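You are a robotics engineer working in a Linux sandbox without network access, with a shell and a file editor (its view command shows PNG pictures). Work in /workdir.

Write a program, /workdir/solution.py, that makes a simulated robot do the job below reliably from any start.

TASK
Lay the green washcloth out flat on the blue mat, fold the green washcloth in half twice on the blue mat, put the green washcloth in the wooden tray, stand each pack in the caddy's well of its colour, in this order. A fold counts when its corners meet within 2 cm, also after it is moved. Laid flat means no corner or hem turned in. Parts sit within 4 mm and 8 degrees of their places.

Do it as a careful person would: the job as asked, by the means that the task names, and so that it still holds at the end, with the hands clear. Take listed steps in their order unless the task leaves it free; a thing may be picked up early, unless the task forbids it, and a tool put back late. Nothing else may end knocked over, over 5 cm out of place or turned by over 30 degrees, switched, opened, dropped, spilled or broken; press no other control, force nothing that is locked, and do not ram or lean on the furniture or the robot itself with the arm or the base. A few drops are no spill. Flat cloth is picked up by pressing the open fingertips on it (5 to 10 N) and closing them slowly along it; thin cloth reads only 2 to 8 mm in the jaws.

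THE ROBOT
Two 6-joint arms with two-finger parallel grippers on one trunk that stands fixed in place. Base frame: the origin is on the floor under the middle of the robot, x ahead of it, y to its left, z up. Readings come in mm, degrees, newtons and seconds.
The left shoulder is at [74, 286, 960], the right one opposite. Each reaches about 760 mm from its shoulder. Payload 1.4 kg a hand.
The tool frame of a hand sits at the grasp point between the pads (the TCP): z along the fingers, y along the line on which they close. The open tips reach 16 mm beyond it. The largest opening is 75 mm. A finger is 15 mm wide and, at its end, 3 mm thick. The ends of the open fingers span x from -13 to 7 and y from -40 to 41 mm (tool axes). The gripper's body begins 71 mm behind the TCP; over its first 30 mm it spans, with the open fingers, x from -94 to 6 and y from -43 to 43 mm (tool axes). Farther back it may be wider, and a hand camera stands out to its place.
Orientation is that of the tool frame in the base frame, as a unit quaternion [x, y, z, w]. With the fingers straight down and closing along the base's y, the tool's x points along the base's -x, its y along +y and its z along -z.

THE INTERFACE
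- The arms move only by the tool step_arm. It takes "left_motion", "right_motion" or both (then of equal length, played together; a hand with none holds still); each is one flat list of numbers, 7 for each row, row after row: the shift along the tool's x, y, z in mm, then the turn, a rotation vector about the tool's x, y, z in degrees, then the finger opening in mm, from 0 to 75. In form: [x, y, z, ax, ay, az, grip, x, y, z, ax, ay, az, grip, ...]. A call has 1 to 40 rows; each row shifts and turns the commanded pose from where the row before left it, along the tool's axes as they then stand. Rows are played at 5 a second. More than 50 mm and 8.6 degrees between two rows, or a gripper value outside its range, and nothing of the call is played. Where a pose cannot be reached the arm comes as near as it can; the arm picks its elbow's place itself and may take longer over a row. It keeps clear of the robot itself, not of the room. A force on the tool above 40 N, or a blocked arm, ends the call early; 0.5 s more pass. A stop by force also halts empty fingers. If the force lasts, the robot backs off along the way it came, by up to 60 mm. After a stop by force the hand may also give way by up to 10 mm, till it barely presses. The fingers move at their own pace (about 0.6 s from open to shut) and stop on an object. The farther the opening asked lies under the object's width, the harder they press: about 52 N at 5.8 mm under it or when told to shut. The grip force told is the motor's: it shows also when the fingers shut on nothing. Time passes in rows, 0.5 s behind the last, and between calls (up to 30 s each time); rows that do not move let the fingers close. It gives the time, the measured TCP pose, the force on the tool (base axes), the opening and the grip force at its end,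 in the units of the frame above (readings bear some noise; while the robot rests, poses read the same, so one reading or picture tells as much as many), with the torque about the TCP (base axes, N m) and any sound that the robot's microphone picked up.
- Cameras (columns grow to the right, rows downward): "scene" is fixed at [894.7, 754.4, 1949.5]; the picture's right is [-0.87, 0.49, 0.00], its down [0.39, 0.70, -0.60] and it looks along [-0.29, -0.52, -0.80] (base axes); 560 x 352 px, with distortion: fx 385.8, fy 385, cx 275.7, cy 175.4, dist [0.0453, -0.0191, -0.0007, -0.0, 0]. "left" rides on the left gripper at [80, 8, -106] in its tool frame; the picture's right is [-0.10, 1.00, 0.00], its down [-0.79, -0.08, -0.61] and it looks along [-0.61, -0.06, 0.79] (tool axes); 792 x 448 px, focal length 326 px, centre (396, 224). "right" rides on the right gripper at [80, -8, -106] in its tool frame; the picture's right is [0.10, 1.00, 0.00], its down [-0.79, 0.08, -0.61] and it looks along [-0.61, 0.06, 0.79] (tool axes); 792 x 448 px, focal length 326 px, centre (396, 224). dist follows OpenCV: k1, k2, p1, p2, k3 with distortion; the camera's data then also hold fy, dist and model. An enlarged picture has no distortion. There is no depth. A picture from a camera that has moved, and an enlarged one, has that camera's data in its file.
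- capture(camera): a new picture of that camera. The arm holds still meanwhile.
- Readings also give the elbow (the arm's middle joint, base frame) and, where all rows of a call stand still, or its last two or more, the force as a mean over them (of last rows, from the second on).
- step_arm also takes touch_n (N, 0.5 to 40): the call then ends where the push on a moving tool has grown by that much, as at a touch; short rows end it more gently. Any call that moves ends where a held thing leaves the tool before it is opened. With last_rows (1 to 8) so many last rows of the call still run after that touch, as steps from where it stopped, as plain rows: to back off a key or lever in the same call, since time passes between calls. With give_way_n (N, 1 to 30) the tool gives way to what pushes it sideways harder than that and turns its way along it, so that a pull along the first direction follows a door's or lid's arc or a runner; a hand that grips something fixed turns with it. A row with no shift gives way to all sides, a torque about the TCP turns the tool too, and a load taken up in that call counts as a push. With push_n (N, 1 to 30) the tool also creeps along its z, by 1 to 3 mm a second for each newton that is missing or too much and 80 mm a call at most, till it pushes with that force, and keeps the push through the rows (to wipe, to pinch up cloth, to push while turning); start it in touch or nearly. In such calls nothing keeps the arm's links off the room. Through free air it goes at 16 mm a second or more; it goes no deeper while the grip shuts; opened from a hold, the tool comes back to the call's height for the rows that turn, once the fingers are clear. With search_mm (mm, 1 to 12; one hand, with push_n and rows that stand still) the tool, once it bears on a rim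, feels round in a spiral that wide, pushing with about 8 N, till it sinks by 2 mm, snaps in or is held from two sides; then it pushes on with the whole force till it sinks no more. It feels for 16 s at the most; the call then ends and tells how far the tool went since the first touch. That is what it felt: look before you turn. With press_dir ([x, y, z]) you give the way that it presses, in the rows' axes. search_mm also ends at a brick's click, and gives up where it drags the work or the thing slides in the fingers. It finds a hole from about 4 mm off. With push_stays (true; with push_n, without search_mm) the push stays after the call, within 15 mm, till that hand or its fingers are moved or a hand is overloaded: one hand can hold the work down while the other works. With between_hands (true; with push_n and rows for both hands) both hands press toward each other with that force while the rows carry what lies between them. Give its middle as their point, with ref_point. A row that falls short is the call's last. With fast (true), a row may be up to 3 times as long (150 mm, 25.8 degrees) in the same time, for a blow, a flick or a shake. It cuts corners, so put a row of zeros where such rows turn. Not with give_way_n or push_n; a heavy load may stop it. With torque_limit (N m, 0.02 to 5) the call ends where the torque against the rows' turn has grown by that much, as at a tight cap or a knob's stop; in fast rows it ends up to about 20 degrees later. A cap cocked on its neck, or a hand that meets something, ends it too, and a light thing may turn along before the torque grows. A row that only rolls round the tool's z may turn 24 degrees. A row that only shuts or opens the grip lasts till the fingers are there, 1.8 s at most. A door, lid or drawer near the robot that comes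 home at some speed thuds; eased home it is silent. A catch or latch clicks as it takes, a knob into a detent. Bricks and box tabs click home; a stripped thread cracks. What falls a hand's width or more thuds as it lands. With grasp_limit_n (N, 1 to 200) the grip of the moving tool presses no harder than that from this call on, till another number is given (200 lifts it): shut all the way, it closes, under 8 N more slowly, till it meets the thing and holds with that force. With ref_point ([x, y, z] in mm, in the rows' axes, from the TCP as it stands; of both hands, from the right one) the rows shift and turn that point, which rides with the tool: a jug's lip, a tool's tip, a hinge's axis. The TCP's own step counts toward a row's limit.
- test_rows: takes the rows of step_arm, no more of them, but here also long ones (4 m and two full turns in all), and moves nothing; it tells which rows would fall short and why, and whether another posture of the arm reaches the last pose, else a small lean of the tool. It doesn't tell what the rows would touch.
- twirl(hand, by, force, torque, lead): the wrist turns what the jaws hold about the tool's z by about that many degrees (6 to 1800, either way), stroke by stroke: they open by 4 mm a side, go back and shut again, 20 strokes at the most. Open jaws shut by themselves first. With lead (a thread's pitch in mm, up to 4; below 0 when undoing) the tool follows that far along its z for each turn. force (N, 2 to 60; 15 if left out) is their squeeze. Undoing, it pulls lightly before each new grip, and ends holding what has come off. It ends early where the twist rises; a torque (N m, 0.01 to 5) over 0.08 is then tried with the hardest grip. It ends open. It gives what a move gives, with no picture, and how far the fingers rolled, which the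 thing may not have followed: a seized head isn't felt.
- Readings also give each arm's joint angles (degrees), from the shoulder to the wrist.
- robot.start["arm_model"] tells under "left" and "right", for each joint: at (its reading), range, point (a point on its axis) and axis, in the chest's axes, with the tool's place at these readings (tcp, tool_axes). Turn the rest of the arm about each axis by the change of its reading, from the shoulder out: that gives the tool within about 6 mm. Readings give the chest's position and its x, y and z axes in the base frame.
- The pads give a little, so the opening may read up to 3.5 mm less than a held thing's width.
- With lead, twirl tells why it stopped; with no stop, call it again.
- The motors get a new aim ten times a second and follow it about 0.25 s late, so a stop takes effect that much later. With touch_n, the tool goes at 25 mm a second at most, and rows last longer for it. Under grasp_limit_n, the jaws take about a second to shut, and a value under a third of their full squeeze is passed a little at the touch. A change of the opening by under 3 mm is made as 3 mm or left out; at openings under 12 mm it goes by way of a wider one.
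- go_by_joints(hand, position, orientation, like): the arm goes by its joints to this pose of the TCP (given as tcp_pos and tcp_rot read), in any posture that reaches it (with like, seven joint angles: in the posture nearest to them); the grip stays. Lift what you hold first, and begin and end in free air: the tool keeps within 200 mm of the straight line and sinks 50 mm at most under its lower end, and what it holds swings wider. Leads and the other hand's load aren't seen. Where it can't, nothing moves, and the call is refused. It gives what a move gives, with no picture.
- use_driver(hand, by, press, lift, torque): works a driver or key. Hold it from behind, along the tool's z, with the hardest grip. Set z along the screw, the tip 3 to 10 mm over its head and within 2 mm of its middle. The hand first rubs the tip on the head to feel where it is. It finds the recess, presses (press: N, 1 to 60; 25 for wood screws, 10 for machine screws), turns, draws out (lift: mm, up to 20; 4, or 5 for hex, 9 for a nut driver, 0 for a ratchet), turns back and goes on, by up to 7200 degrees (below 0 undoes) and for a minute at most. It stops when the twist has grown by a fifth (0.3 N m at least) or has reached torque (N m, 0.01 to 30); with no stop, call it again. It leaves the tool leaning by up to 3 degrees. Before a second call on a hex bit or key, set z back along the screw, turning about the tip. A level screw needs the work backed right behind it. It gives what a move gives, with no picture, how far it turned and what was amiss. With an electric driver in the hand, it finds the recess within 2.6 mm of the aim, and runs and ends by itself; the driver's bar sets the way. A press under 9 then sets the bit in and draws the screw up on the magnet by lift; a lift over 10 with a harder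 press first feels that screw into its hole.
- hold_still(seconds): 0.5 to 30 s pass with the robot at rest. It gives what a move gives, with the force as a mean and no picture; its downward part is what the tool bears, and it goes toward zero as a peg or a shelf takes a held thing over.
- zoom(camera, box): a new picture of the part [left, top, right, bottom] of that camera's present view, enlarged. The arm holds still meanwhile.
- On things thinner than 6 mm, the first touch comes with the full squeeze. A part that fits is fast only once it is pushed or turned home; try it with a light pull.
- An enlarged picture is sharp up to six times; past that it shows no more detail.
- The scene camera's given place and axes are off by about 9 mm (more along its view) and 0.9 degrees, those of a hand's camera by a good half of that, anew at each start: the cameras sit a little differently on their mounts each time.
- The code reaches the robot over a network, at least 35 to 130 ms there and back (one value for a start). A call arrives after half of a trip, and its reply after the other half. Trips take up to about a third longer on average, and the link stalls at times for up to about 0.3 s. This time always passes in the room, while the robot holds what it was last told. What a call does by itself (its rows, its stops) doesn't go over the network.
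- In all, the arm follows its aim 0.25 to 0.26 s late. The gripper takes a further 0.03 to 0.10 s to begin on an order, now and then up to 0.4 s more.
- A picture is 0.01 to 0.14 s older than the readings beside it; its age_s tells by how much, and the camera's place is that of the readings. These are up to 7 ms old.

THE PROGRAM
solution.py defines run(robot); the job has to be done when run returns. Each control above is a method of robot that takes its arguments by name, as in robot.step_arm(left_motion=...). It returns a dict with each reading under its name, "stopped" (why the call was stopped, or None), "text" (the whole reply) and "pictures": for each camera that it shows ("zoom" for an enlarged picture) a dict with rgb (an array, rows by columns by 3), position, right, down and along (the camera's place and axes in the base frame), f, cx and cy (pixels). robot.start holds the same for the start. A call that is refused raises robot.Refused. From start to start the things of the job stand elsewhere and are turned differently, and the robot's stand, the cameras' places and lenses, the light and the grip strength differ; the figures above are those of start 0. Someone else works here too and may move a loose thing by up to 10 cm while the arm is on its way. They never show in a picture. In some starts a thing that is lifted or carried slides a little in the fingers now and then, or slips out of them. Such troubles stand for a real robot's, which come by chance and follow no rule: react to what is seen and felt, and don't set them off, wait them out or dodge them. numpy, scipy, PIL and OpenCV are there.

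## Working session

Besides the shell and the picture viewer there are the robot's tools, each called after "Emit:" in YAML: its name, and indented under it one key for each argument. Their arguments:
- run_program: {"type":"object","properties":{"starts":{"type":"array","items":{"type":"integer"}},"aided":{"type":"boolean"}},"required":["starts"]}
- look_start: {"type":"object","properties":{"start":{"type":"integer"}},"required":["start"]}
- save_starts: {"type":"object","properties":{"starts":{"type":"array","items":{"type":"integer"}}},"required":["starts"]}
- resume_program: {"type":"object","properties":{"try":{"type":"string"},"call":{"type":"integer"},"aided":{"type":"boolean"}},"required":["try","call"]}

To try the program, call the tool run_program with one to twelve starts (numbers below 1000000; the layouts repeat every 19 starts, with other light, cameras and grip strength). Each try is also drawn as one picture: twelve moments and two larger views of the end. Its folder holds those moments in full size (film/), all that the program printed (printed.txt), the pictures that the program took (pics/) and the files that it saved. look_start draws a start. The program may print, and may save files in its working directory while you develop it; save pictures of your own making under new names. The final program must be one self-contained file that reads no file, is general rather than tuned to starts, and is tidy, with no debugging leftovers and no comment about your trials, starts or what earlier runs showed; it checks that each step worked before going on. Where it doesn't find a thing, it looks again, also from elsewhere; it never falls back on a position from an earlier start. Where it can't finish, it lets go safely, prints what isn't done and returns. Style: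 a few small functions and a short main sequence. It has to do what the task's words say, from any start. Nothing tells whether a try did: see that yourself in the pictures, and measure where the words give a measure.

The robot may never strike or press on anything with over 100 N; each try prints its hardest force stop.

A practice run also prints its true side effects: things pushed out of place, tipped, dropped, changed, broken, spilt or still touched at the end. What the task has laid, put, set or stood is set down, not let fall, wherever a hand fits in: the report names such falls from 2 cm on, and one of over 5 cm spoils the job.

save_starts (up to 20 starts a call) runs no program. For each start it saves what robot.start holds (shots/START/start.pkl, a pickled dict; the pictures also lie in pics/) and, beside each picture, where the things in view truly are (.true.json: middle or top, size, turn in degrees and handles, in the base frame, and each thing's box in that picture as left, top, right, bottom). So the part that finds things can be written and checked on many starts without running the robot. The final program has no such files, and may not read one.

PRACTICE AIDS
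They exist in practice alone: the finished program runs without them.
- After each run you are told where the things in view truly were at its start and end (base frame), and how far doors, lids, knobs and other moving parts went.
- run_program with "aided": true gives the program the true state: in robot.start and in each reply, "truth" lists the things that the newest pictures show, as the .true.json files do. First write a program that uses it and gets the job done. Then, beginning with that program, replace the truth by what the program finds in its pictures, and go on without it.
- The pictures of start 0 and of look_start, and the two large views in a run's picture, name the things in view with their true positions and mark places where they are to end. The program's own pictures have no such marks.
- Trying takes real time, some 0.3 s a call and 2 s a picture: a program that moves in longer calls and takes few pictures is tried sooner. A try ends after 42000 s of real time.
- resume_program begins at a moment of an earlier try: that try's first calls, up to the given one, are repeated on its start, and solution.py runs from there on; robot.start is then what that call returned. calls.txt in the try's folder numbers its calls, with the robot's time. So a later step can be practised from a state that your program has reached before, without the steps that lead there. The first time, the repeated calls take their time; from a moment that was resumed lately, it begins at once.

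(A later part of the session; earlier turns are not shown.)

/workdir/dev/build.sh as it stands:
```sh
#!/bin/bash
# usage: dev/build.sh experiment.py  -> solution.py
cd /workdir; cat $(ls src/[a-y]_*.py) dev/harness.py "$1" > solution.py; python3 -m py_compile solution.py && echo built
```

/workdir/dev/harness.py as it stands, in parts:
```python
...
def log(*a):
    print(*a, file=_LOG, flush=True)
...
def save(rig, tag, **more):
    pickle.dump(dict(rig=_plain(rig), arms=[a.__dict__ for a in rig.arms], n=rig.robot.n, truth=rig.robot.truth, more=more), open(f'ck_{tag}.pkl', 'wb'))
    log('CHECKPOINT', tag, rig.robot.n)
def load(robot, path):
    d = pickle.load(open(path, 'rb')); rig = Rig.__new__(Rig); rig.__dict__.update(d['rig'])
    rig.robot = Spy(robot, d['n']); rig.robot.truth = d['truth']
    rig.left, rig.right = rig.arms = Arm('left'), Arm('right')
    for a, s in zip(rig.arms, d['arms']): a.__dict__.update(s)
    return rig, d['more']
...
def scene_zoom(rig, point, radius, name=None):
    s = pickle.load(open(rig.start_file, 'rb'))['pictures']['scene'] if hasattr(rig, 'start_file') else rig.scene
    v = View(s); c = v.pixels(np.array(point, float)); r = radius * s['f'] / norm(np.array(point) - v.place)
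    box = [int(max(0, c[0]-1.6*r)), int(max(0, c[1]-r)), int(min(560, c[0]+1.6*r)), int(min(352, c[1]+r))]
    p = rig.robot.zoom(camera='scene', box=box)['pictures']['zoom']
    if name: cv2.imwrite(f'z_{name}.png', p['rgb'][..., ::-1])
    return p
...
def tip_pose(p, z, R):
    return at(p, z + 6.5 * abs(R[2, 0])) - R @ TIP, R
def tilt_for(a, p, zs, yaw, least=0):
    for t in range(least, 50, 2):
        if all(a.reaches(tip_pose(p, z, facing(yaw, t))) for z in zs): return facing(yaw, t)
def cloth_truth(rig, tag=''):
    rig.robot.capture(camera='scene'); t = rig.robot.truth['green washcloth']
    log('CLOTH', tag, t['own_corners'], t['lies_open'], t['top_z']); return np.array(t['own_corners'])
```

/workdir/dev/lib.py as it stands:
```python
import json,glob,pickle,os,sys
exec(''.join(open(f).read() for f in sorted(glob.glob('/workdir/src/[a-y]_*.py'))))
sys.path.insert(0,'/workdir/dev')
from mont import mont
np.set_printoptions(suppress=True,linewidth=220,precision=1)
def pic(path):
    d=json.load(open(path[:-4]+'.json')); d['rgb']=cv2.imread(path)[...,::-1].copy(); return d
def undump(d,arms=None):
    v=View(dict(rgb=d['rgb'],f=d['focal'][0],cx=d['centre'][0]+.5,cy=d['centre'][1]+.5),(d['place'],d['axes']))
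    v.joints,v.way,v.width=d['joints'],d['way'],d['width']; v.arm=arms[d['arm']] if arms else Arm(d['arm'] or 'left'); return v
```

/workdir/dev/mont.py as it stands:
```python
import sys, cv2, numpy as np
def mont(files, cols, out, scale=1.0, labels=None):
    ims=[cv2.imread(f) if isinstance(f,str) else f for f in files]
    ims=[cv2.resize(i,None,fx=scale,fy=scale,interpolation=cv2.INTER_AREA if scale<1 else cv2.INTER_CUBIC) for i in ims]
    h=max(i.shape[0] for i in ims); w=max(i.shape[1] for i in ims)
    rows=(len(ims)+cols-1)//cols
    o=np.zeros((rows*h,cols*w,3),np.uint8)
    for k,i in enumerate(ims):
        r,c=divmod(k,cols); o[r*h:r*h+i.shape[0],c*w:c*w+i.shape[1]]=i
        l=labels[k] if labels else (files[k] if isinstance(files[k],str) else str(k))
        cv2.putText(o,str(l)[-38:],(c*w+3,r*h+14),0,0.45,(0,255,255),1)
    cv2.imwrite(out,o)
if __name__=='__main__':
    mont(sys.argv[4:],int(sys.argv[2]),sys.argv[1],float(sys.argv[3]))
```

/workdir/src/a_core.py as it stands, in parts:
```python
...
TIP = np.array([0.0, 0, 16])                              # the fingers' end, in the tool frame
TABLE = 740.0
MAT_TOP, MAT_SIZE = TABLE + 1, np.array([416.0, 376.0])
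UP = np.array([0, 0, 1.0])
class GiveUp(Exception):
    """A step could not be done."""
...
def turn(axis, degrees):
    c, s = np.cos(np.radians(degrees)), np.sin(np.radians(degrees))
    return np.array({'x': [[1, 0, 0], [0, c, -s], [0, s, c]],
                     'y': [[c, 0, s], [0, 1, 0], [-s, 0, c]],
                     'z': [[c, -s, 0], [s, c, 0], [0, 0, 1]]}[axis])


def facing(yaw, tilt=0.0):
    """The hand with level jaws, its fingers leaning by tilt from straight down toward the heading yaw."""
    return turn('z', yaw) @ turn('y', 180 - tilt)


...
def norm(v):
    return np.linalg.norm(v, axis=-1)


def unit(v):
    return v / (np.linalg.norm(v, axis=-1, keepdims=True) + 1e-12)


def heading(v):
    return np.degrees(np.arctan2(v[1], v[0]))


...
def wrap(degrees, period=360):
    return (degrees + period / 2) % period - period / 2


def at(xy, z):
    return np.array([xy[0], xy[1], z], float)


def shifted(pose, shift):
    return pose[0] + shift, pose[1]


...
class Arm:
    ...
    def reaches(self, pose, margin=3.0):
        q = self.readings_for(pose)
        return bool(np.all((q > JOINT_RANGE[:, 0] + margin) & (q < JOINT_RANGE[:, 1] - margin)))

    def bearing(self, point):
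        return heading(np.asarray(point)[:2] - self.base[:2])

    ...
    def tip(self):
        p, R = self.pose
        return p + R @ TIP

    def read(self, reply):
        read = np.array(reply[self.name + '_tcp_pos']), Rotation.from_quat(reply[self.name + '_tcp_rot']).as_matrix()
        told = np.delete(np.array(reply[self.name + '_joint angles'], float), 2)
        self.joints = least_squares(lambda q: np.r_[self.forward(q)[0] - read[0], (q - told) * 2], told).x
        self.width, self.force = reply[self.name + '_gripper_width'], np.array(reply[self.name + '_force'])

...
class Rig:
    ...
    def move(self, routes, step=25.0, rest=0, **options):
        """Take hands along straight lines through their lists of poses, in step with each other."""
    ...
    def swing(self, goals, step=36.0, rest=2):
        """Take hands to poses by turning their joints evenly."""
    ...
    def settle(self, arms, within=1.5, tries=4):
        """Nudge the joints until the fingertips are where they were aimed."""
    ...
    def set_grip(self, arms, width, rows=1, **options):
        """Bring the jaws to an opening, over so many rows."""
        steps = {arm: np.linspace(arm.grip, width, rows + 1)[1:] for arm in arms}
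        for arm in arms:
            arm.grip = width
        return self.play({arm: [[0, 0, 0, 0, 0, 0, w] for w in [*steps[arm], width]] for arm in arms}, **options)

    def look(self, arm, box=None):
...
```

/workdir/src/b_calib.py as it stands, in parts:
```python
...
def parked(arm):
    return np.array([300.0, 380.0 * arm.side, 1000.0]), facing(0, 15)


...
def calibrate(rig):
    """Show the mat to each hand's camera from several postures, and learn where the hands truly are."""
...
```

Emit:
run_program:
  starts: [16]
  aided: true

```text
start 16: the program ran to its end; ended at 78 s after 60 calls; force stops 0; side effects: wash towel is still touched; picture: runs/007_start16/film.png
truly, at the start (base frame, mm): green washcloth middle [380.0, 353.0, 755.0], its own corners [[462.0, 366.0, 768.0], [461.0, 292.0, 743.0], [399.0, 230.0, 744.0], [268.0, 425.0, 744.0]], 46% lying open; blue mat top [478.0, 0.0, 741.0], turned -90.0 degrees; towel basket top [656.0, 335.0, 745.0], turned -91.0 degrees; baby shampoo bottle middle [414.0, -330.0, 795.0], turned 126.0 degrees; hair rinse bottle middle [488.0, -473.0, 790.0], turned -93.0 degrees; curl spray can middle [316.0, -247.0, 792.0], turned 177.0 degrees; hair butter jar middle [385.0, -432.0, 767.0], turned 98.0 degrees; scalp oil bottle middle [385.0, -230.0, 775.0], turned -68.0 degrees; hair foam bottle middle [333.0, -312.0, 782.0], turned 85.0 degrees; white hair wash caddy middle [538.0, -310.0, 755.0], turned -90.0 degrees
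truly, at the end (base frame, mm): green washcloth middle [427.0, 112.0, 978.0], its own corners [[472.0, 107.0, 928.0], [444.0, 97.0, 810.0], [394.0, 143.0, 918.0], [405.0, 127.0, 1100.0]], 16% lying open; blue mat top [478.0, 0.0, 741.0], turned -90.0 degrees; towel basket top [656.0, 335.0, 745.0], turned -91.0 degrees; baby shampoo bottle middle [414.0, -330.0, 795.0], turned 126.0 degrees; hair rinse bottle middle [488.0, -473.0, 790.0], turned -93.0 degrees; curl spray can middle [316.0, -247.0, 792.0], turned 177.0 degrees; hair butter jar middle [385.0, -432.0, 767.0], turned 98.0 degrees; scalp oil bottle middle [385.0, -230.0, 775.0], turned -68.0 degrees; hair foam bottle middle [333.0, -312.0, 782.0], turned 85.0 degrees; white hair wash caddy middle [538.0, -310.0, 755.0], turned -90.0 degrees
```

```bash
cd /workdir; R=runs/007_start16; sed -n '/^mat/,$p' $R/log.txt | grep -v "capture\|zoom" | cut -c1-200; python3 dev/mont.py dev/m1.png 3 0.66 $(ls $R/pics/*left.png | tail -5) $(ls $R/pics/*right.png | tail -1); python3 dev/mont.py dev/m2.png 3 0.93 $R/z_[a-c].png; python3 dev/mont.py dev/m1.png 1 1 dev/m1.png dev/m2.png
```

```text
mat [465.5   2.    0.2] [-12.5   2. ]
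ERR left [4, 4, 4, 3, 3, 3] 1 [0.26, 0.44, -0.03, 1.69, 1.45, 0.46, -1.21, -0.98, 3.67, -0.41, -5.4, 1.15, 0.03, -0.11, -0.28]
ERR right [3, 4, 4, 3, 3, 3] 1 [0.23, 1.09, -1.34, 2.74, 0.45, 1.24, 1.2, 0.99, 1.59, 0.85, 1.55, -1.21, -0.0, -0.35, -0.23]
CHECKPOINT cal 33
CLOTH  [[462.0, 366.0, 768.0], [461.0, 292.0, 743.0], [399.0, 230.0, 744.0], [268.0, 425.0, 744.0]] 0.46 786.0
[274.  415.1] -32.7352262721076
  #35 t=51.4 rt=1.2 step_arm 9  l:[287.9, 416.7, 834.1] F[0.8, 0.8, 0.3] w35.7
  #36 t=53.0 rt=0.8 step_arm 5  l:[285.5, 417.7, 776.7] F[-1.1, 0.4, 0.0] w35.7
  #37 t=54.2 rt=0.6 step_arm 3  l:[290.3, 420.4, 779.2] F[-1.0, 0.4, 0.6] w35.7
  #38 t=55.4 rt=0.7 step_arm 3  l:[288.6, 417.9, 778.1] F[-1.3, 0.0, 0.3] w35.7
  #39 t=56.6 rt=0.6 step_arm 3  l:[288.3, 417.4, 778.1] F[-0.4, 0.5, 0.4] w35.7
  #40 t=57.9 rt=0.6 step_arm 3  l:[288.3, 417.4, 778.1] F[0.2, -0.2, -0.2] w35.7
  #42 t=60.0 rt=4.0 step_arm 7  l:[286.0, 416.2, 756.8] F[-0.4, -2.8, 15.9] w35.7
[270.8 414.1 743.2]
  #44 t=63.9 rt=10.3 step_arm 9  l:[288.4, 420.8, 756.8] F[-0.5, -1.3, 17.4] w3.4
[273.3 419.1 743.1]
CHECKPOINT pinched 45
  #46 t=65.8 rt=4.5 step_arm 6  l:[290.2, 418.2, 806.4] F[-0.4, 0.5, -1.1] w3.1
CLOTH  [[458.0, 366.0, 770.0], [461.0, 292.0, 743.0], [345.0, 217.0, 743.0], [269.0, 417.0, 779.0]] 0.46 793.0
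  #50 t=69.1 rt=7.5 step_arm 12  l:[339.9, 360.6, 972.5] F[-0.4, 0.0, -0.4] w3.1
CLOTH  [[447.0, 376.0, 763.0], [465.0, 303.0, 743.0], [332.0, 340.0, 745.0], [329.0, 352.0, 934.0]] 0.21 962.0
  #53 t=73.7 rt=12.6 step_arm 19  l:[400.8, 133.9, 1142.3] F[0.3, 0.4, -1.6] w3.1
CLOTH  [[471.0, 117.0, 927.0], [452.0, 111.0, 810.0], [395.0, 150.0, 918.0], [405.0, 127.0, 1100.0]] 0.17 1135.0
[ 404.7  132.5 1118.5]
  #57 t=78.0 rt=9.8 step_arm 17  r:[353.4, -116.5, 904.6] F[-0.3, 0.5, -0.3] w74.8
CLOTH  [[472.0, 107.0, 928.0], [443.0, 96.0, 810.0], [394.0, 143.0, 917.0], [405.0, 127.0, 1100.0]] 0.16 1135.0
CHECKPOINT hang 60
```

View /workdir/dev/m1.png

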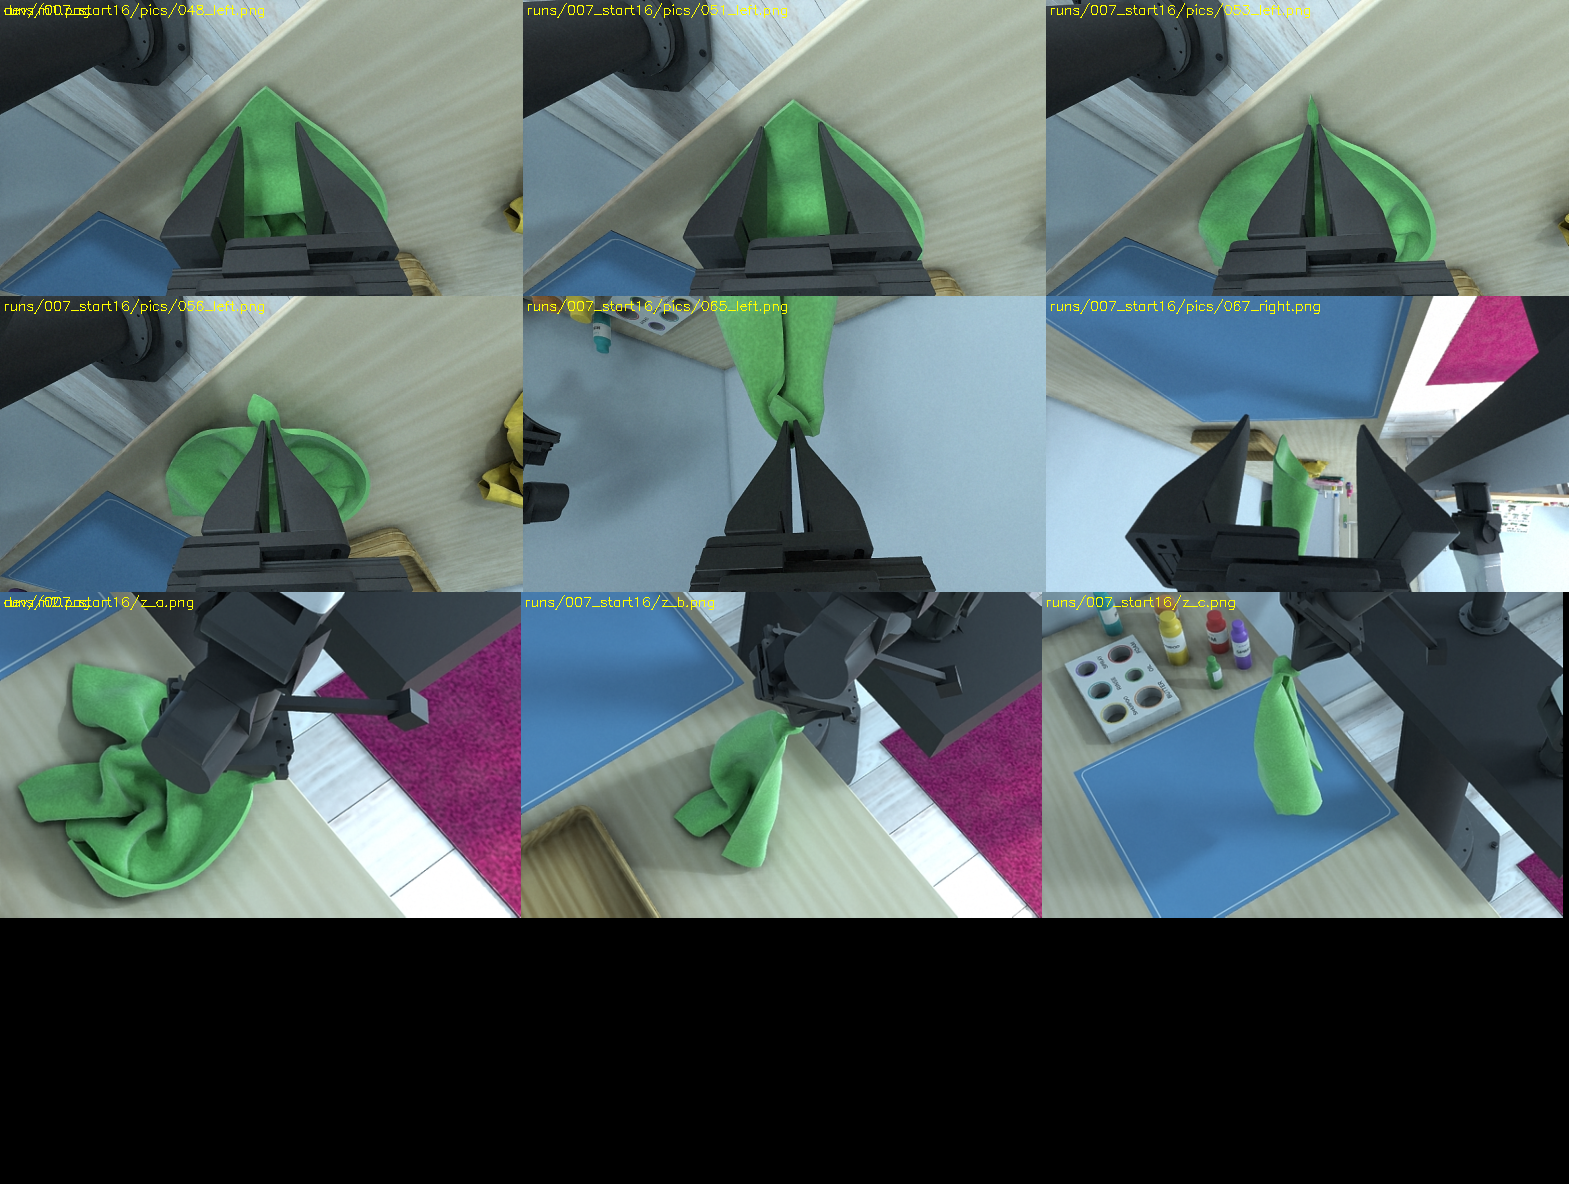

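```bash
cd /workdir
cat > dev/e4.py <<'E'
def run(robot):
    rig,_=load(robot,'/workdir/runs/007_start16/ck_hang.pkl'); L,R=rig.arms; m=rig.mat[:2]
    rig.swing({R:parked(R)})
    def pose(d,z,yaw):
        return tip_pose(m+d,z,tilt_for(L,m+d,[z],yaw))
    def shot(n): scene_zoom(rig,at(m,760),230,n); cloth_truth(rig,n)
    rig.move({L:[pose([70,-60],1070,-40),pose([-20,30],930,-40),pose([-150,140],770,-40)]},step=30,rest=2); shot('a')
    rig.move({L:[pose([-150,140],900,-40),pose([-130,140],1070,-40)]},step=30,rest=2)
    rig.move({L:[pose([-40,50],930,-40),pose([60,-90],770,-40)]},step=30,rest=2); shot('b')
    rig.move({L:[pose([40,-60],900,-40),pose([-50,-60],1070,-40)]},step=30,rest=2)
    rig.move({L:[pose([-50,-120],1050,-20),pose([-50,20],900,-10),pose([-50,170],770,0)]},step=30,rest=2); shot('c')
    for k in range(3):
        rig.move({L:[pose([-50,150],860,0),pose([-50,170],770,0)]},step=45)
    shot('d')
    rig.move({L:[pose([-150,170],770,0),pose([-190,120],770,-30)]},step=30,rest=2); shot('e')
    rig.set_grip([L],40); rig.move({L:[shifted(L.aim,UP*120)]}); rig.swing({L:parked(L)}); shot('f')
E
dev/build.sh dev/e4.py
```

```text
built
```

Emit:
resume_program:
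  try: "runs/007_start16"
  call: 60
  aided: true

```text
start 16: the program crashed; ended at 82 s after 1 calls; force stops 0; side effects: wash towel is still touched; picture: runs/008_start16/film.png
truly, at the start (base frame, mm): green washcloth middle [380.0, 353.0, 755.0], its own corners [[462.0, 366.0, 768.0], [461.0, 292.0, 743.0], [399.0, 230.0, 744.0], [268.0, 425.0, 744.0]], 46% lying open; blue mat top [478.0, 0.0, 741.0], turned -90.0 degrees; towel basket top [656.0, 335.0, 745.0], turned -91.0 degrees; baby shampoo bottle middle [414.0, -330.0, 795.0], turned 126.0 degrees; hair rinse bottle middle [488.0, -473.0, 790.0], turned -93.0 degrees; curl spray can middle [316.0, -247.0, 792.0], turned 177.0 degrees; hair butter jar middle [385.0, -432.0, 767.0], turned 98.0 degrees; scalp oil bottle middle [385.0, -230.0, 775.0], turned -68.0 degrees; hair foam bottle middle [333.0, -312.0, 782.0], turned 85.0 degrees; white hair wash caddy middle [538.0, -310.0, 755.0], turned -90.0 degrees
truly, at the end (base frame, mm): green washcloth middle [427.0, 113.0, 978.0], its own corners [[471.0, 108.0, 928.0], [444.0, 99.0, 810.0], [393.0, 144.0, 918.0], [405.0, 127.0, 1101.0]], 16% lying open; blue mat top [478.0, 0.0, 741.0], turned -90.0 degrees; towel basket top [656.0, 335.0, 745.0], turned -91.0 degrees; baby shampoo bottle middle [414.0, -330.0, 795.0], turned 126.0 degrees; hair rinse bottle middle [488.0, -473.0, 790.0], turned -93.0 degrees; curl spray can middle [316.0, -247.0, 792.0], turned 177.0 degrees; hair butter jar middle [385.0, -432.0, 767.0], turned 98.0 degrees; scalp oil bottle middle [385.0, -230.0, 775.0], turned -68.0 degrees; hair foam bottle middle [333.0, -312.0, 782.0], turned 85.0 degrees; white hair wash caddy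 middle [538.0, -310.0, 755.0], turned -90.0 degrees
Traceback (most recent call last):
  File "solution.py", line 614, in run
    rig.move({L:[pose([70,-60],1070,-40),pose([-20,30],930,-40),pose([-150,140],770,-40)]},step=30,rest=2); shot('a')
                 ~~~~^^^^^^^^^^^^^^^^^^^
  File "solution.py", line 612, in pose
    return tip_pose(m+d,z,tilt_for(L,m+d,[z],yaw))
  File "solution.py", line 601, in tip_pose
    return at(p, z + 6.5 * abs(R[2, 0])) - R @ TIP, R
                               ~^^^^^^
TypeError: 'NoneType' object is not subscriptable
```

```bash
cd /workdir; sed -i 's/for t in range(least, 50, 2)/for t in range(least, 90, 2)/' dev/harness.py; dev/build.sh dev/e4.py
```

```text
built
```

Emit:
resume_program:
  try: "runs/007_start16"
  call: 60
  aided: true

```text
start 16: the program ran to its end; ended at 122 s after 25 calls; force stops 0; side effects: none; picture: runs/009_start16/film.png
truly, at the start (base frame, mm): green washcloth middle [380.0, 353.0, 755.0], its own corners [[462.0, 366.0, 768.0], [461.0, 292.0, 743.0], [399.0, 230.0, 744.0], [268.0, 425.0, 744.0]], 46% lying open; blue mat top [478.0, 0.0, 741.0], turned -90.0 degrees; towel basket top [656.0, 335.0, 745.0], turned -91.0 degrees; baby shampoo bottle middle [414.0, -330.0, 795.0], turned 126.0 degrees; hair rinse bottle middle [488.0, -473.0, 790.0], turned -93.0 degrees; curl spray can middle [316.0, -247.0, 792.0], turned 177.0 degrees; hair butter jar middle [385.0, -432.0, 767.0], turned 98.0 degrees; scalp oil bottle middle [385.0, -230.0, 775.0], turned -68.0 degrees; hair foam bottle middle [333.0, -312.0, 782.0], turned 85.0 degrees; white hair wash caddy middle [538.0, -310.0, 755.0], turned -90.0 degrees
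truly, at the end (base frame, mm): green washcloth middle [407.0, 59.0, 755.0], its own corners [[368.0, 77.0, 744.0], [543.0, -40.0, 745.0], [326.0, -19.0, 746.0], [285.0, 108.0, 744.0]], 46% lying open; blue mat top [478.0, 0.0, 741.0], turned -90.0 degrees; towel basket top [656.0, 335.0, 745.0], turned -91.0 degrees; baby shampoo bottle middle [414.0, -330.0, 795.0], turned 126.0 degrees; hair rinse bottle middle [488.0, -473.0, 790.0], turned -93.0 degrees; curl spray can middle [316.0, -247.0, 792.0], turned 177.0 degrees; hair butter jar middle [385.0, -432.0, 767.0], turned 98.0 degrees; scalp oil bottle middle [385.0, -230.0, 775.0], turned -68.0 degrees; hair foam bottle middle [333.0, -312.0, 782.0], turned 85.0 degrees; white hair wash caddy middle [538.0, -310.0, 755.0], turned -90.0 degrees; yellow toddler t-shirt middle [497.0, 642.0, 760.0], its own corners (two of the hem, then the upper outer ends) [[452.0, 663.0, 741.0], [484.0, 659.0, 742.0], [435.0, 672.0, 743.0], [527.0, 588.0, 741.0]], the middle of its top edge [504.0, 711.0, 742.0], 28% lying open; wooden tray middle [656.0, 335.0, 760.0], turned -91.0 degrees
```

```bash
cd /workdir; R=runs/009_start16; grep "CLOTH\|short\|stopped" $R/log.txt | cut -c1-250;  python3 dev/mont.py dev/m1.png 3 0.85 $R/z_[a-f].png
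```

```text
CLOTH a [[537.0, 80.0, 766.0], [533.0, -98.0, 746.0], [420.0, 43.0, 744.0], [312.0, 141.0, 751.0]] 0.55 778.0
CLOTH b [[553.0, 103.0, 744.0], [388.0, 54.0, 744.0], [469.0, 83.0, 769.0], [514.0, -88.0, 770.0]] 0.53 782.0
CLOTH c [[406.0, 76.0, 744.0], [509.0, -113.0, 745.0], [335.0, 22.0, 745.0], [422.0, 149.0, 759.0]] 0.43 786.0
CLOTH d [[406.0, 79.0, 744.0], [509.0, -108.0, 745.0], [329.0, 19.0, 746.0], [422.0, 150.0, 757.0]] 0.46 781.0
CLOTH e [[368.0, 77.0, 744.0], [543.0, -40.0, 745.0], [327.0, -20.0, 746.0], [274.0, 109.0, 753.0]] 0.46 792.0
CLOTH f [[368.0, 77.0, 744.0], [543.0, -40.0, 745.0], [326.0, -19.0, 746.0], [285.0, 108.0, 744.0]] 0.46 788.0
```

View /workdir/dev/m1.png

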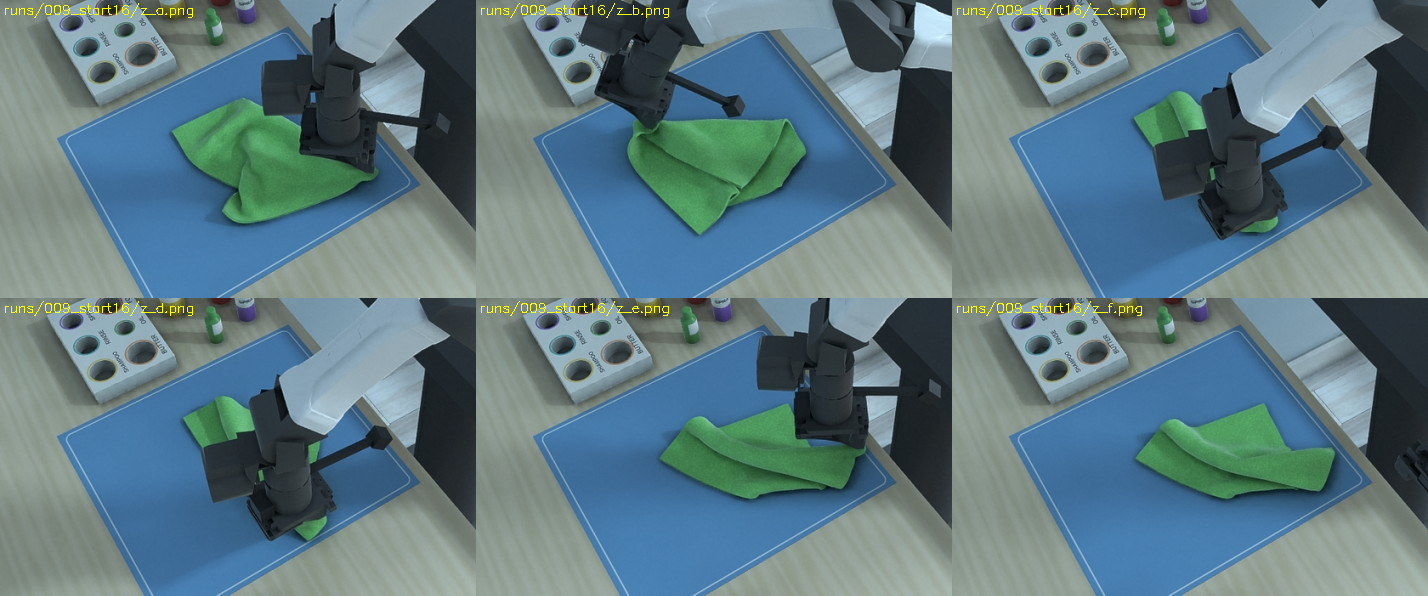

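```bash
cd /workdir
cat > src/c_room.py <<'E'
# ---------------------------------------------------------------- keeping clear

class Block:
    """An upright box with rounded edges that stands on the table; a cylinder has no size, only a radius."""

    def __init__(self, centre, top, size=(0, 0), yaw=0.0, radius=0.0):
        self.centre, self.top, self.radius = np.array(centre[:2], float), top, radius
        self.size, self.yaw = np.array(size, float), yaw

    def distance(self, points):
        out = np.abs((points[..., :2] - self.centre) @ turn('z', self.yaw)[:2, :2]) - self.size / 2
        side = norm(np.maximum(out, 0)) + np.minimum(out.max(-1), 0) - self.radius
        above = points[..., 2] - self.top
        return np.where((side > 0) & (above > 0), np.hypot(side, above), np.maximum(side, above))


TRUNK = Block((-375, 0), 1010, (1000, 900))


def box_points(xs, ys, zs, step=14):
    axes = [np.linspace(a, b, int(np.ceil(abs(b - a) / step)) + 1) for a, b in (xs, ys, zs)]
    return np.array(list(itertools.product(*axes)))


def hand_shape(width, shapes={}):
    """Points of the fingers and of the rest of the hand, in the tool frame."""
    half = int(np.ceil(width / 2))
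    if half not in shapes:
        finger = np.concatenate([box_points((back, 7), (half, half + thick), (z, z), 9) for z, back, thick in
                                 ((16, -7, 3), (5, -12, 4), (-8, -17, 7), (-22, -23, 11), (-36, -32, 15), (-50, -42, 19))])
        wide = max(45, half + 24)
        body = np.concatenate([box_points((-94, 7), (-wide, wide), (-62, -62)), box_points((-94, 7), (-wide, wide), (-90, -90), 25),
                               box_points((-78, -10), (-34, 34), (-200, -115), 34), box_points((-10, 76), (0, 0), (-122, -122)),
                               box_points((72, 102), (-22, 22), (-130, -98), 16)])
        shapes[half] = np.concatenate([finger, finger * [1, -1, 1]]), body
    return shapes[half]


def hand_points(pose, width):
    return [pose[0] + part @ pose[1].T for part in hand_shape(width)]


def clearance(pose, width, blocks):
    """The least distance from a hand to the blocks, and from all but its fingers to the table."""
    fingers, body = hand_points(pose, width)
    points = np.concatenate([fingers, body])
    return min([body[:, 2].min() - TABLE, TRUNK.distance(body).min() + 8] + [b.distance(points).min() for b in blocks])


def hands_apart(a, b, width):
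    first, second = (np.concatenate(hand_points(pose, width))[::2] for pose in (a, b))
    return np.sqrt(((first[:, None] - second) ** 2).sum(-1).min())


def tip_pose(point, z, R):
    """The pose that has the fingertips over a point, their lowest corner at the height z."""
    return at(point, z + 6.5 * abs(R[2, 0])) - R @ TIP, R


def leaning(arm, point, heights, yaw, least=0, most=80):
    """The most upright hand of this heading that reaches the point at all the heights; None if none does."""
    away = 1 if abs(wrap(yaw - arm.bearing(point))) <= 90 else -1
    for tilt in range(least, most + 1, 3):
        R = facing(yaw, away * tilt)
        if all(arm.reaches(tip_pose(point, z, R)) for z in heights):
            return R
    return None


def tilt_of(R):
    return np.degrees(np.arccos(np.clip(-R[2, 2], -1, 1)))


def yaw_of(R):
    return heading(R[:, 1]) - 90


def hand_poses(arm, point, heights, yaw, blocks, width, slack=60, period=360):
    """Hand orientations that work at a point, as (cost, R): the nearer the heading and the more upright, the cheaper."""
    found = []
    for flip, off in itertools.product(range(0, 360, period), range(-slack, slack + 1, 15)):
        R = leaning(arm, point, heights, yaw + flip + off)
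        if R is not None and all(clearance(tip_pose(point, z, R), width, blocks) > 9 for z in heights):
            roll = abs(wrap(yaw_of(R) - arm.bearing(point)))
            found.append((abs(off) + 0.6 * tilt_of(R) + 0.3 * max(0, roll - 60), R))
    return sorted(found, key=lambda item: item[0])


E
cat > src/d_pinch.py <<'E'
# ---------------------------------------------------------------- handling the cloth

CLOTH = 250.0
PINCH_WIDTH = 38.0
HOVER = 815.0


def cloth_blocks(rig):
    """What the hands keep clear of while they work on the cloth: the packs' side of the table."""
    return [Block(rig.mat[:2] + turn('z', rig.mat[2])[:2, :2] @ [0, -485], 855, (1500, 600), rig.mat[2])]


def holds(arm):
    return arm.grip == 0 and arm.width > 0.9


def press_depth(arm, point):
    """How far below the table to aim for a press of about 7 N: the arm is softer the farther out it is."""
    return np.clip(7.0 * (norm(point[:2] - arm.base[:2]) / 330) ** 1.6 - 2, 2, 9)


def hover(rig, spots, width=PINCH_WIDTH, height=HOVER):
    for arm in spots:
        arm.grip = width
    return rig.swing({arm: tip_pose(p, height, R) for arm, (p, R) in spots.items()})


def pinch(rig, spots):
    """Press the open fingertips on the cloth, close them slowly and ease off; tells whether all hands hold."""
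    rig.move({arm: [tip_pose(p, TABLE + 22, R)] for arm, (p, R) in spots.items()}, 20, rest=2)
    rig.settle(spots, 2.5, 1)
    rig.move({arm: [tip_pose(p, MAT_TOP - press_depth(arm, p), R)] for arm, (p, R) in spots.items()}, 7)
    rig.set_grip(spots, 0, rows=7)
    rig.move({arm: [tip_pose(p, TABLE + 14, R)] for arm, (p, R) in spots.items()}, 8)
    return all(holds(arm) for arm in spots)


def let_go(rig, arms, width=30.0, height=HOVER):
    rig.set_grip(arms, width, rows=3)
    rig.move({arm: [shifted(arm.aim, UP * 25), shifted(arm.aim, UP * max(30, height - arm.tip[2]))] for arm in arms}, 15)


def carry_pose(rig, arm, point, z, yaw):
    """A pose that holds the fingertips at a point, with the heading as near as can be."""
    options = hand_poses(arm, point, [z], yaw, cloth_blocks(rig), 0, 120)
    if not options:
        raise GiveUp('a place on the mat is out of reach')
    return tip_pose(point, z, options[0][1])


E
cat > dev/e5.py <<'E'
def run(robot):
    rig,_=load(robot,'/workdir/runs/007_start16/ck_cal.pkl'); L,R=rig.arms; m=rig.mat[:2]; bl=cloth_blocks(rig)
    def shot(n,c=m): scene_zoom(rig,at(c,760),230,n); return cloth_truth(rig,n)[:,:2]+rig.off
    def spot(a,C,i):
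        inw=unit(unit(C[(i+1)%4]-C[i])+unit(C[(i-1)%4]-C[i])); p=C[i]+24*inw
        return p,hand_poses(a,p,[HOVER,735],heading(inw),bl,38,period=180)[0][1]
    C=shot('a',[380,340])
    s={L:spot(L,C,2)}; hover(rig,s); rig.look(L); log('pinch',pinch(rig,s),yaw_of(s[L][1]))
    y=yaw_of(s[L][1])
    rig.move({L:[carry_pose(rig,L,m+[0,-70],765,y)]},rest=1); let_go(rig,[L]); rig.swing({L:parked(L)})
    C=shot('b'); save(rig,'dragged')
    s={L:spot(L,C,3),R:spot(R,C,2)}; log([yaw_of(v[1]) for v in s.values()]); hover(rig,s); rig.look(L); rig.look(R); log('pinch',pinch(rig,s))
    save(rig,'two')
    yc=m[1]+20; x0=m[0]-190
    def both(x,z,half=108): return {a:carry_pose(rig,a,np.array([x,yc+a.side*half]),z,-45*a.side) for a in (L,R)}
    def go(*ws,**k):
        P=[both(*w) for w in ws]; rig.move({a:[p[a] for p in P] for a in (L,R)},**k)
    go((x0+100,880),(x0+150,1010)); shot('c')
    go((x0+260,1000),(x0+250,965),(x0+140,850),(x0+17,765),(x0+17,748),rest=1); shot('d')
    let_go(rig,[L,R]); rig.swing({a:parked(a) for a in (L,R)}); shot('e'); save(rig,'laid')
E
dev/build.sh dev/e5.py
```

```text
built
```

Emit:
resume_program:
  try: "runs/007_start16"
  call: 33
  aided: true

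```text
start 16: the program ran to its end; ended at 111 s after 34 calls; force stops 0; side effects: none; picture: runs/010_start16/film.png
truly, at the start (base frame, mm): green washcloth middle [380.0, 353.0, 755.0], its own corners [[462.0, 366.0, 768.0], [461.0, 292.0, 743.0], [399.0, 230.0, 744.0], [268.0, 425.0, 744.0]], 46% lying open; blue mat top [478.0, 0.0, 741.0], turned -90.0 degrees; towel basket top [656.0, 335.0, 745.0], turned -91.0 degrees; baby shampoo bottle middle [414.0, -330.0, 795.0], turned 126.0 degrees; hair rinse bottle middle [488.0, -473.0, 790.0], turned -93.0 degrees; curl spray can middle [316.0, -247.0, 792.0], turned 177.0 degrees; hair butter jar middle [385.0, -432.0, 767.0], turned 98.0 degrees; scalp oil bottle middle [385.0, -230.0, 775.0], turned -68.0 degrees; hair foam bottle middle [333.0, -312.0, 782.0], turned 85.0 degrees; white hair wash caddy middle [538.0, -310.0, 755.0], turned -90.0 degrees
truly, at the end (base frame, mm): green washcloth middle [450.0, -57.0, 757.0], its own corners [[467.0, 9.0, 744.0], [516.0, -121.0, 755.0], [282.0, -96.0, 767.0], [508.0, -118.0, 752.0]], 36% lying open; blue mat top [478.0, 0.0, 741.0], turned -90.0 degrees; towel basket top [656.0, 335.0, 745.0], turned -91.0 degrees; baby shampoo bottle middle [414.0, -330.0, 795.0], turned 126.0 degrees; hair rinse bottle middle [488.0, -473.0, 790.0], turned -93.0 degrees; curl spray can middle [316.0, -247.0, 792.0], turned 177.0 degrees; hair butter jar middle [385.0, -432.0, 767.0], turned 98.0 degrees; scalp oil bottle middle [385.0, -230.0, 775.0], turned -68.0 degrees; hair foam bottle middle [333.0, -312.0, 782.0], turned 85.0 degrees; white hair wash caddy middle [538.0, -310.0, 755.0], turned -90.0 degrees; yellow toddler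 t-shirt middle [497.0, 642.0, 760.0], its own corners (two of the hem, then the upper outer ends) [[452.0, 663.0, 741.0], [484.0, 659.0, 742.0], [435.0, 672.0, 743.0], [527.0, 588.0, 741.0]], the middle of its top edge [504.0, 711.0, 742.0], 28% lying open; wooden tray middle [656.0, 335.0, 760.0], turned -91.0 degrees
```

```bash
cd /workdir; R=runs/010_start16; grep -v "capture\|zoom" $R/log.txt | cut -c1-170 | sed 's/rt=[0-9.]* step_arm//' | tail -22;  python3 dev/mont.py dev/m1.png 3 0.85 $R/z_[b-e].png; python3 - <<'E'
exec(open('/workdir/dev/lib.py').read())
R='/workdir/runs/010_start16/'
f=sorted(glob.glob(R+'pics/*left.png')+glob.glob(R+'pics/*right.png'))[-2:]
mont([R+f'z_{c}.png' for c in 'bcde']+[cv2.resize(cv2.imread(x),(560,317)) for x in f],3,'/workdir/dev/m1.png',0.85)
E
```

```text
  #45 t=71.5  23  l:[312.6, 382.5, 1003.9] F[-0.7, -0.4, -0.4] w29.9
CLOTH b [[414.0, 267.0, 743.0], [574.0, 77.0, 745.0], [483.0, -93.0, 748.0], [278.0, 55.0, 745.0]] 0.85 768.0
CHECKPOINT dragged 47
[np.float64(10.745999088381424), np.float64(-256.99366418226714)]
  #48 t=76.7  22  l:[296.7, 53.8, 829.9] F[-0.8, -0.2, -1.0] w37.7 r:[475.9, -59.2, 835.9] F[1.4, 0.7, 0.0] w37.7
  #51 t=78.5  5  l:[297.5, 52.8, 779.2] F[0.4, -0.5, -0.3] w37.7 r:[473.0, -61.4, 782.9] F[-0.7, -0.1, 0.4] w37.7
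  #52 t=80.2  5  l:[296.6, 52.5, 760.3] F[-0.3, 1.1, 7.6] w37.7 r:[473.9, -60.5, 761.2] F[-1.0, -0.1, 4.5] w37.7
  #53 t=88.7  8  l:[301.4, 44.5, 760.9] F[-0.4, 1.0, 7.7] w0.0 r:[476.6, -59.4, 761.4] F[0.5, -0.2, 5.8] w4.4
  #54 t=89.9  3  l:[298.9, 49.0, 772.2] F[0.1, 0.2, -1.1] w0.0 r:[474.8, -59.9, 773.8] F[0.4, -0.4, -1.0] w4.4
pinch False
CHECKPOINT two 54
  #55 t=91.0  17  l:[311.4, 60.5, 786.6] F[-0.9, 0.0, 0.3] w0.0 r:[457.0, -64.8, 794.6] F[2.4, 1.9, -0.4] w4.4 left hand out of reach, approached as far as
CLOTH c [[409.0, 255.0, 743.0], [575.0, 69.0, 745.0], [461.0, -97.0, 784.0], [273.0, 38.0, 744.0]] 0.82 784.0
  #58 t=98.2  31  l:[310.2, 118.3, 769.3] F[-0.2, -1.3, -0.3] w0.0 r:[296.1, -77.6, 770.2] F[0.7, 0.5, 0.4] w4.1
CLOTH d [[467.0, 9.0, 744.0], [515.0, -121.0, 755.0], [286.0, -106.0, 762.0], [508.0, -118.0, 752.0]] 0.35 794.0
  #61 t=104.8  4  l:[308.6, 119.0, 767.2] F[0.0, -0.1, 0.7] w29.9 r:[292.8, -79.5, 766.3] F[0.0, 0.4, -0.1] w30.3
  #62 t=105.6  5  l:[310.5, 117.8, 783.8] F[0.8, -0.3, -0.6] w29.9 r:[290.9, -81.5, 766.8] F[-0.9, -0.7, -1.3] w30.3 right hand out of reach, approached as
  #63 t=106.4 rt=1.2 go_by_joints  {'hand': 'left', 'position': [310.46186354512287, 117.80959580630928, 783.8343749035573], 'orientation': [0.38656162221782325, 0.921718
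  #64 t=107.2 rt=1.1 go_by_joints  {'hand': 'right', 'position': [290.8860737206865, -81.48268352440442, 766.8016808523565], 'orientation': [-0.38164057910590976, 0.92412
  #65 t=110.8  15  l:[315.0, 383.5, 1007.1] F[1.9, 1.1, 1.2] w29.9 r:[311.4, -386.4, 1004.9] F[-0.3, -0.3, -0.2] w30.3
CLOTH e [[467.0, 9.0, 744.0], [516.0, -121.0, 755.0], [282.0, -96.0, 767.0], [508.0, -118.0, 752.0]] 0.36 793.0
CHECKPOINT laid 67
```

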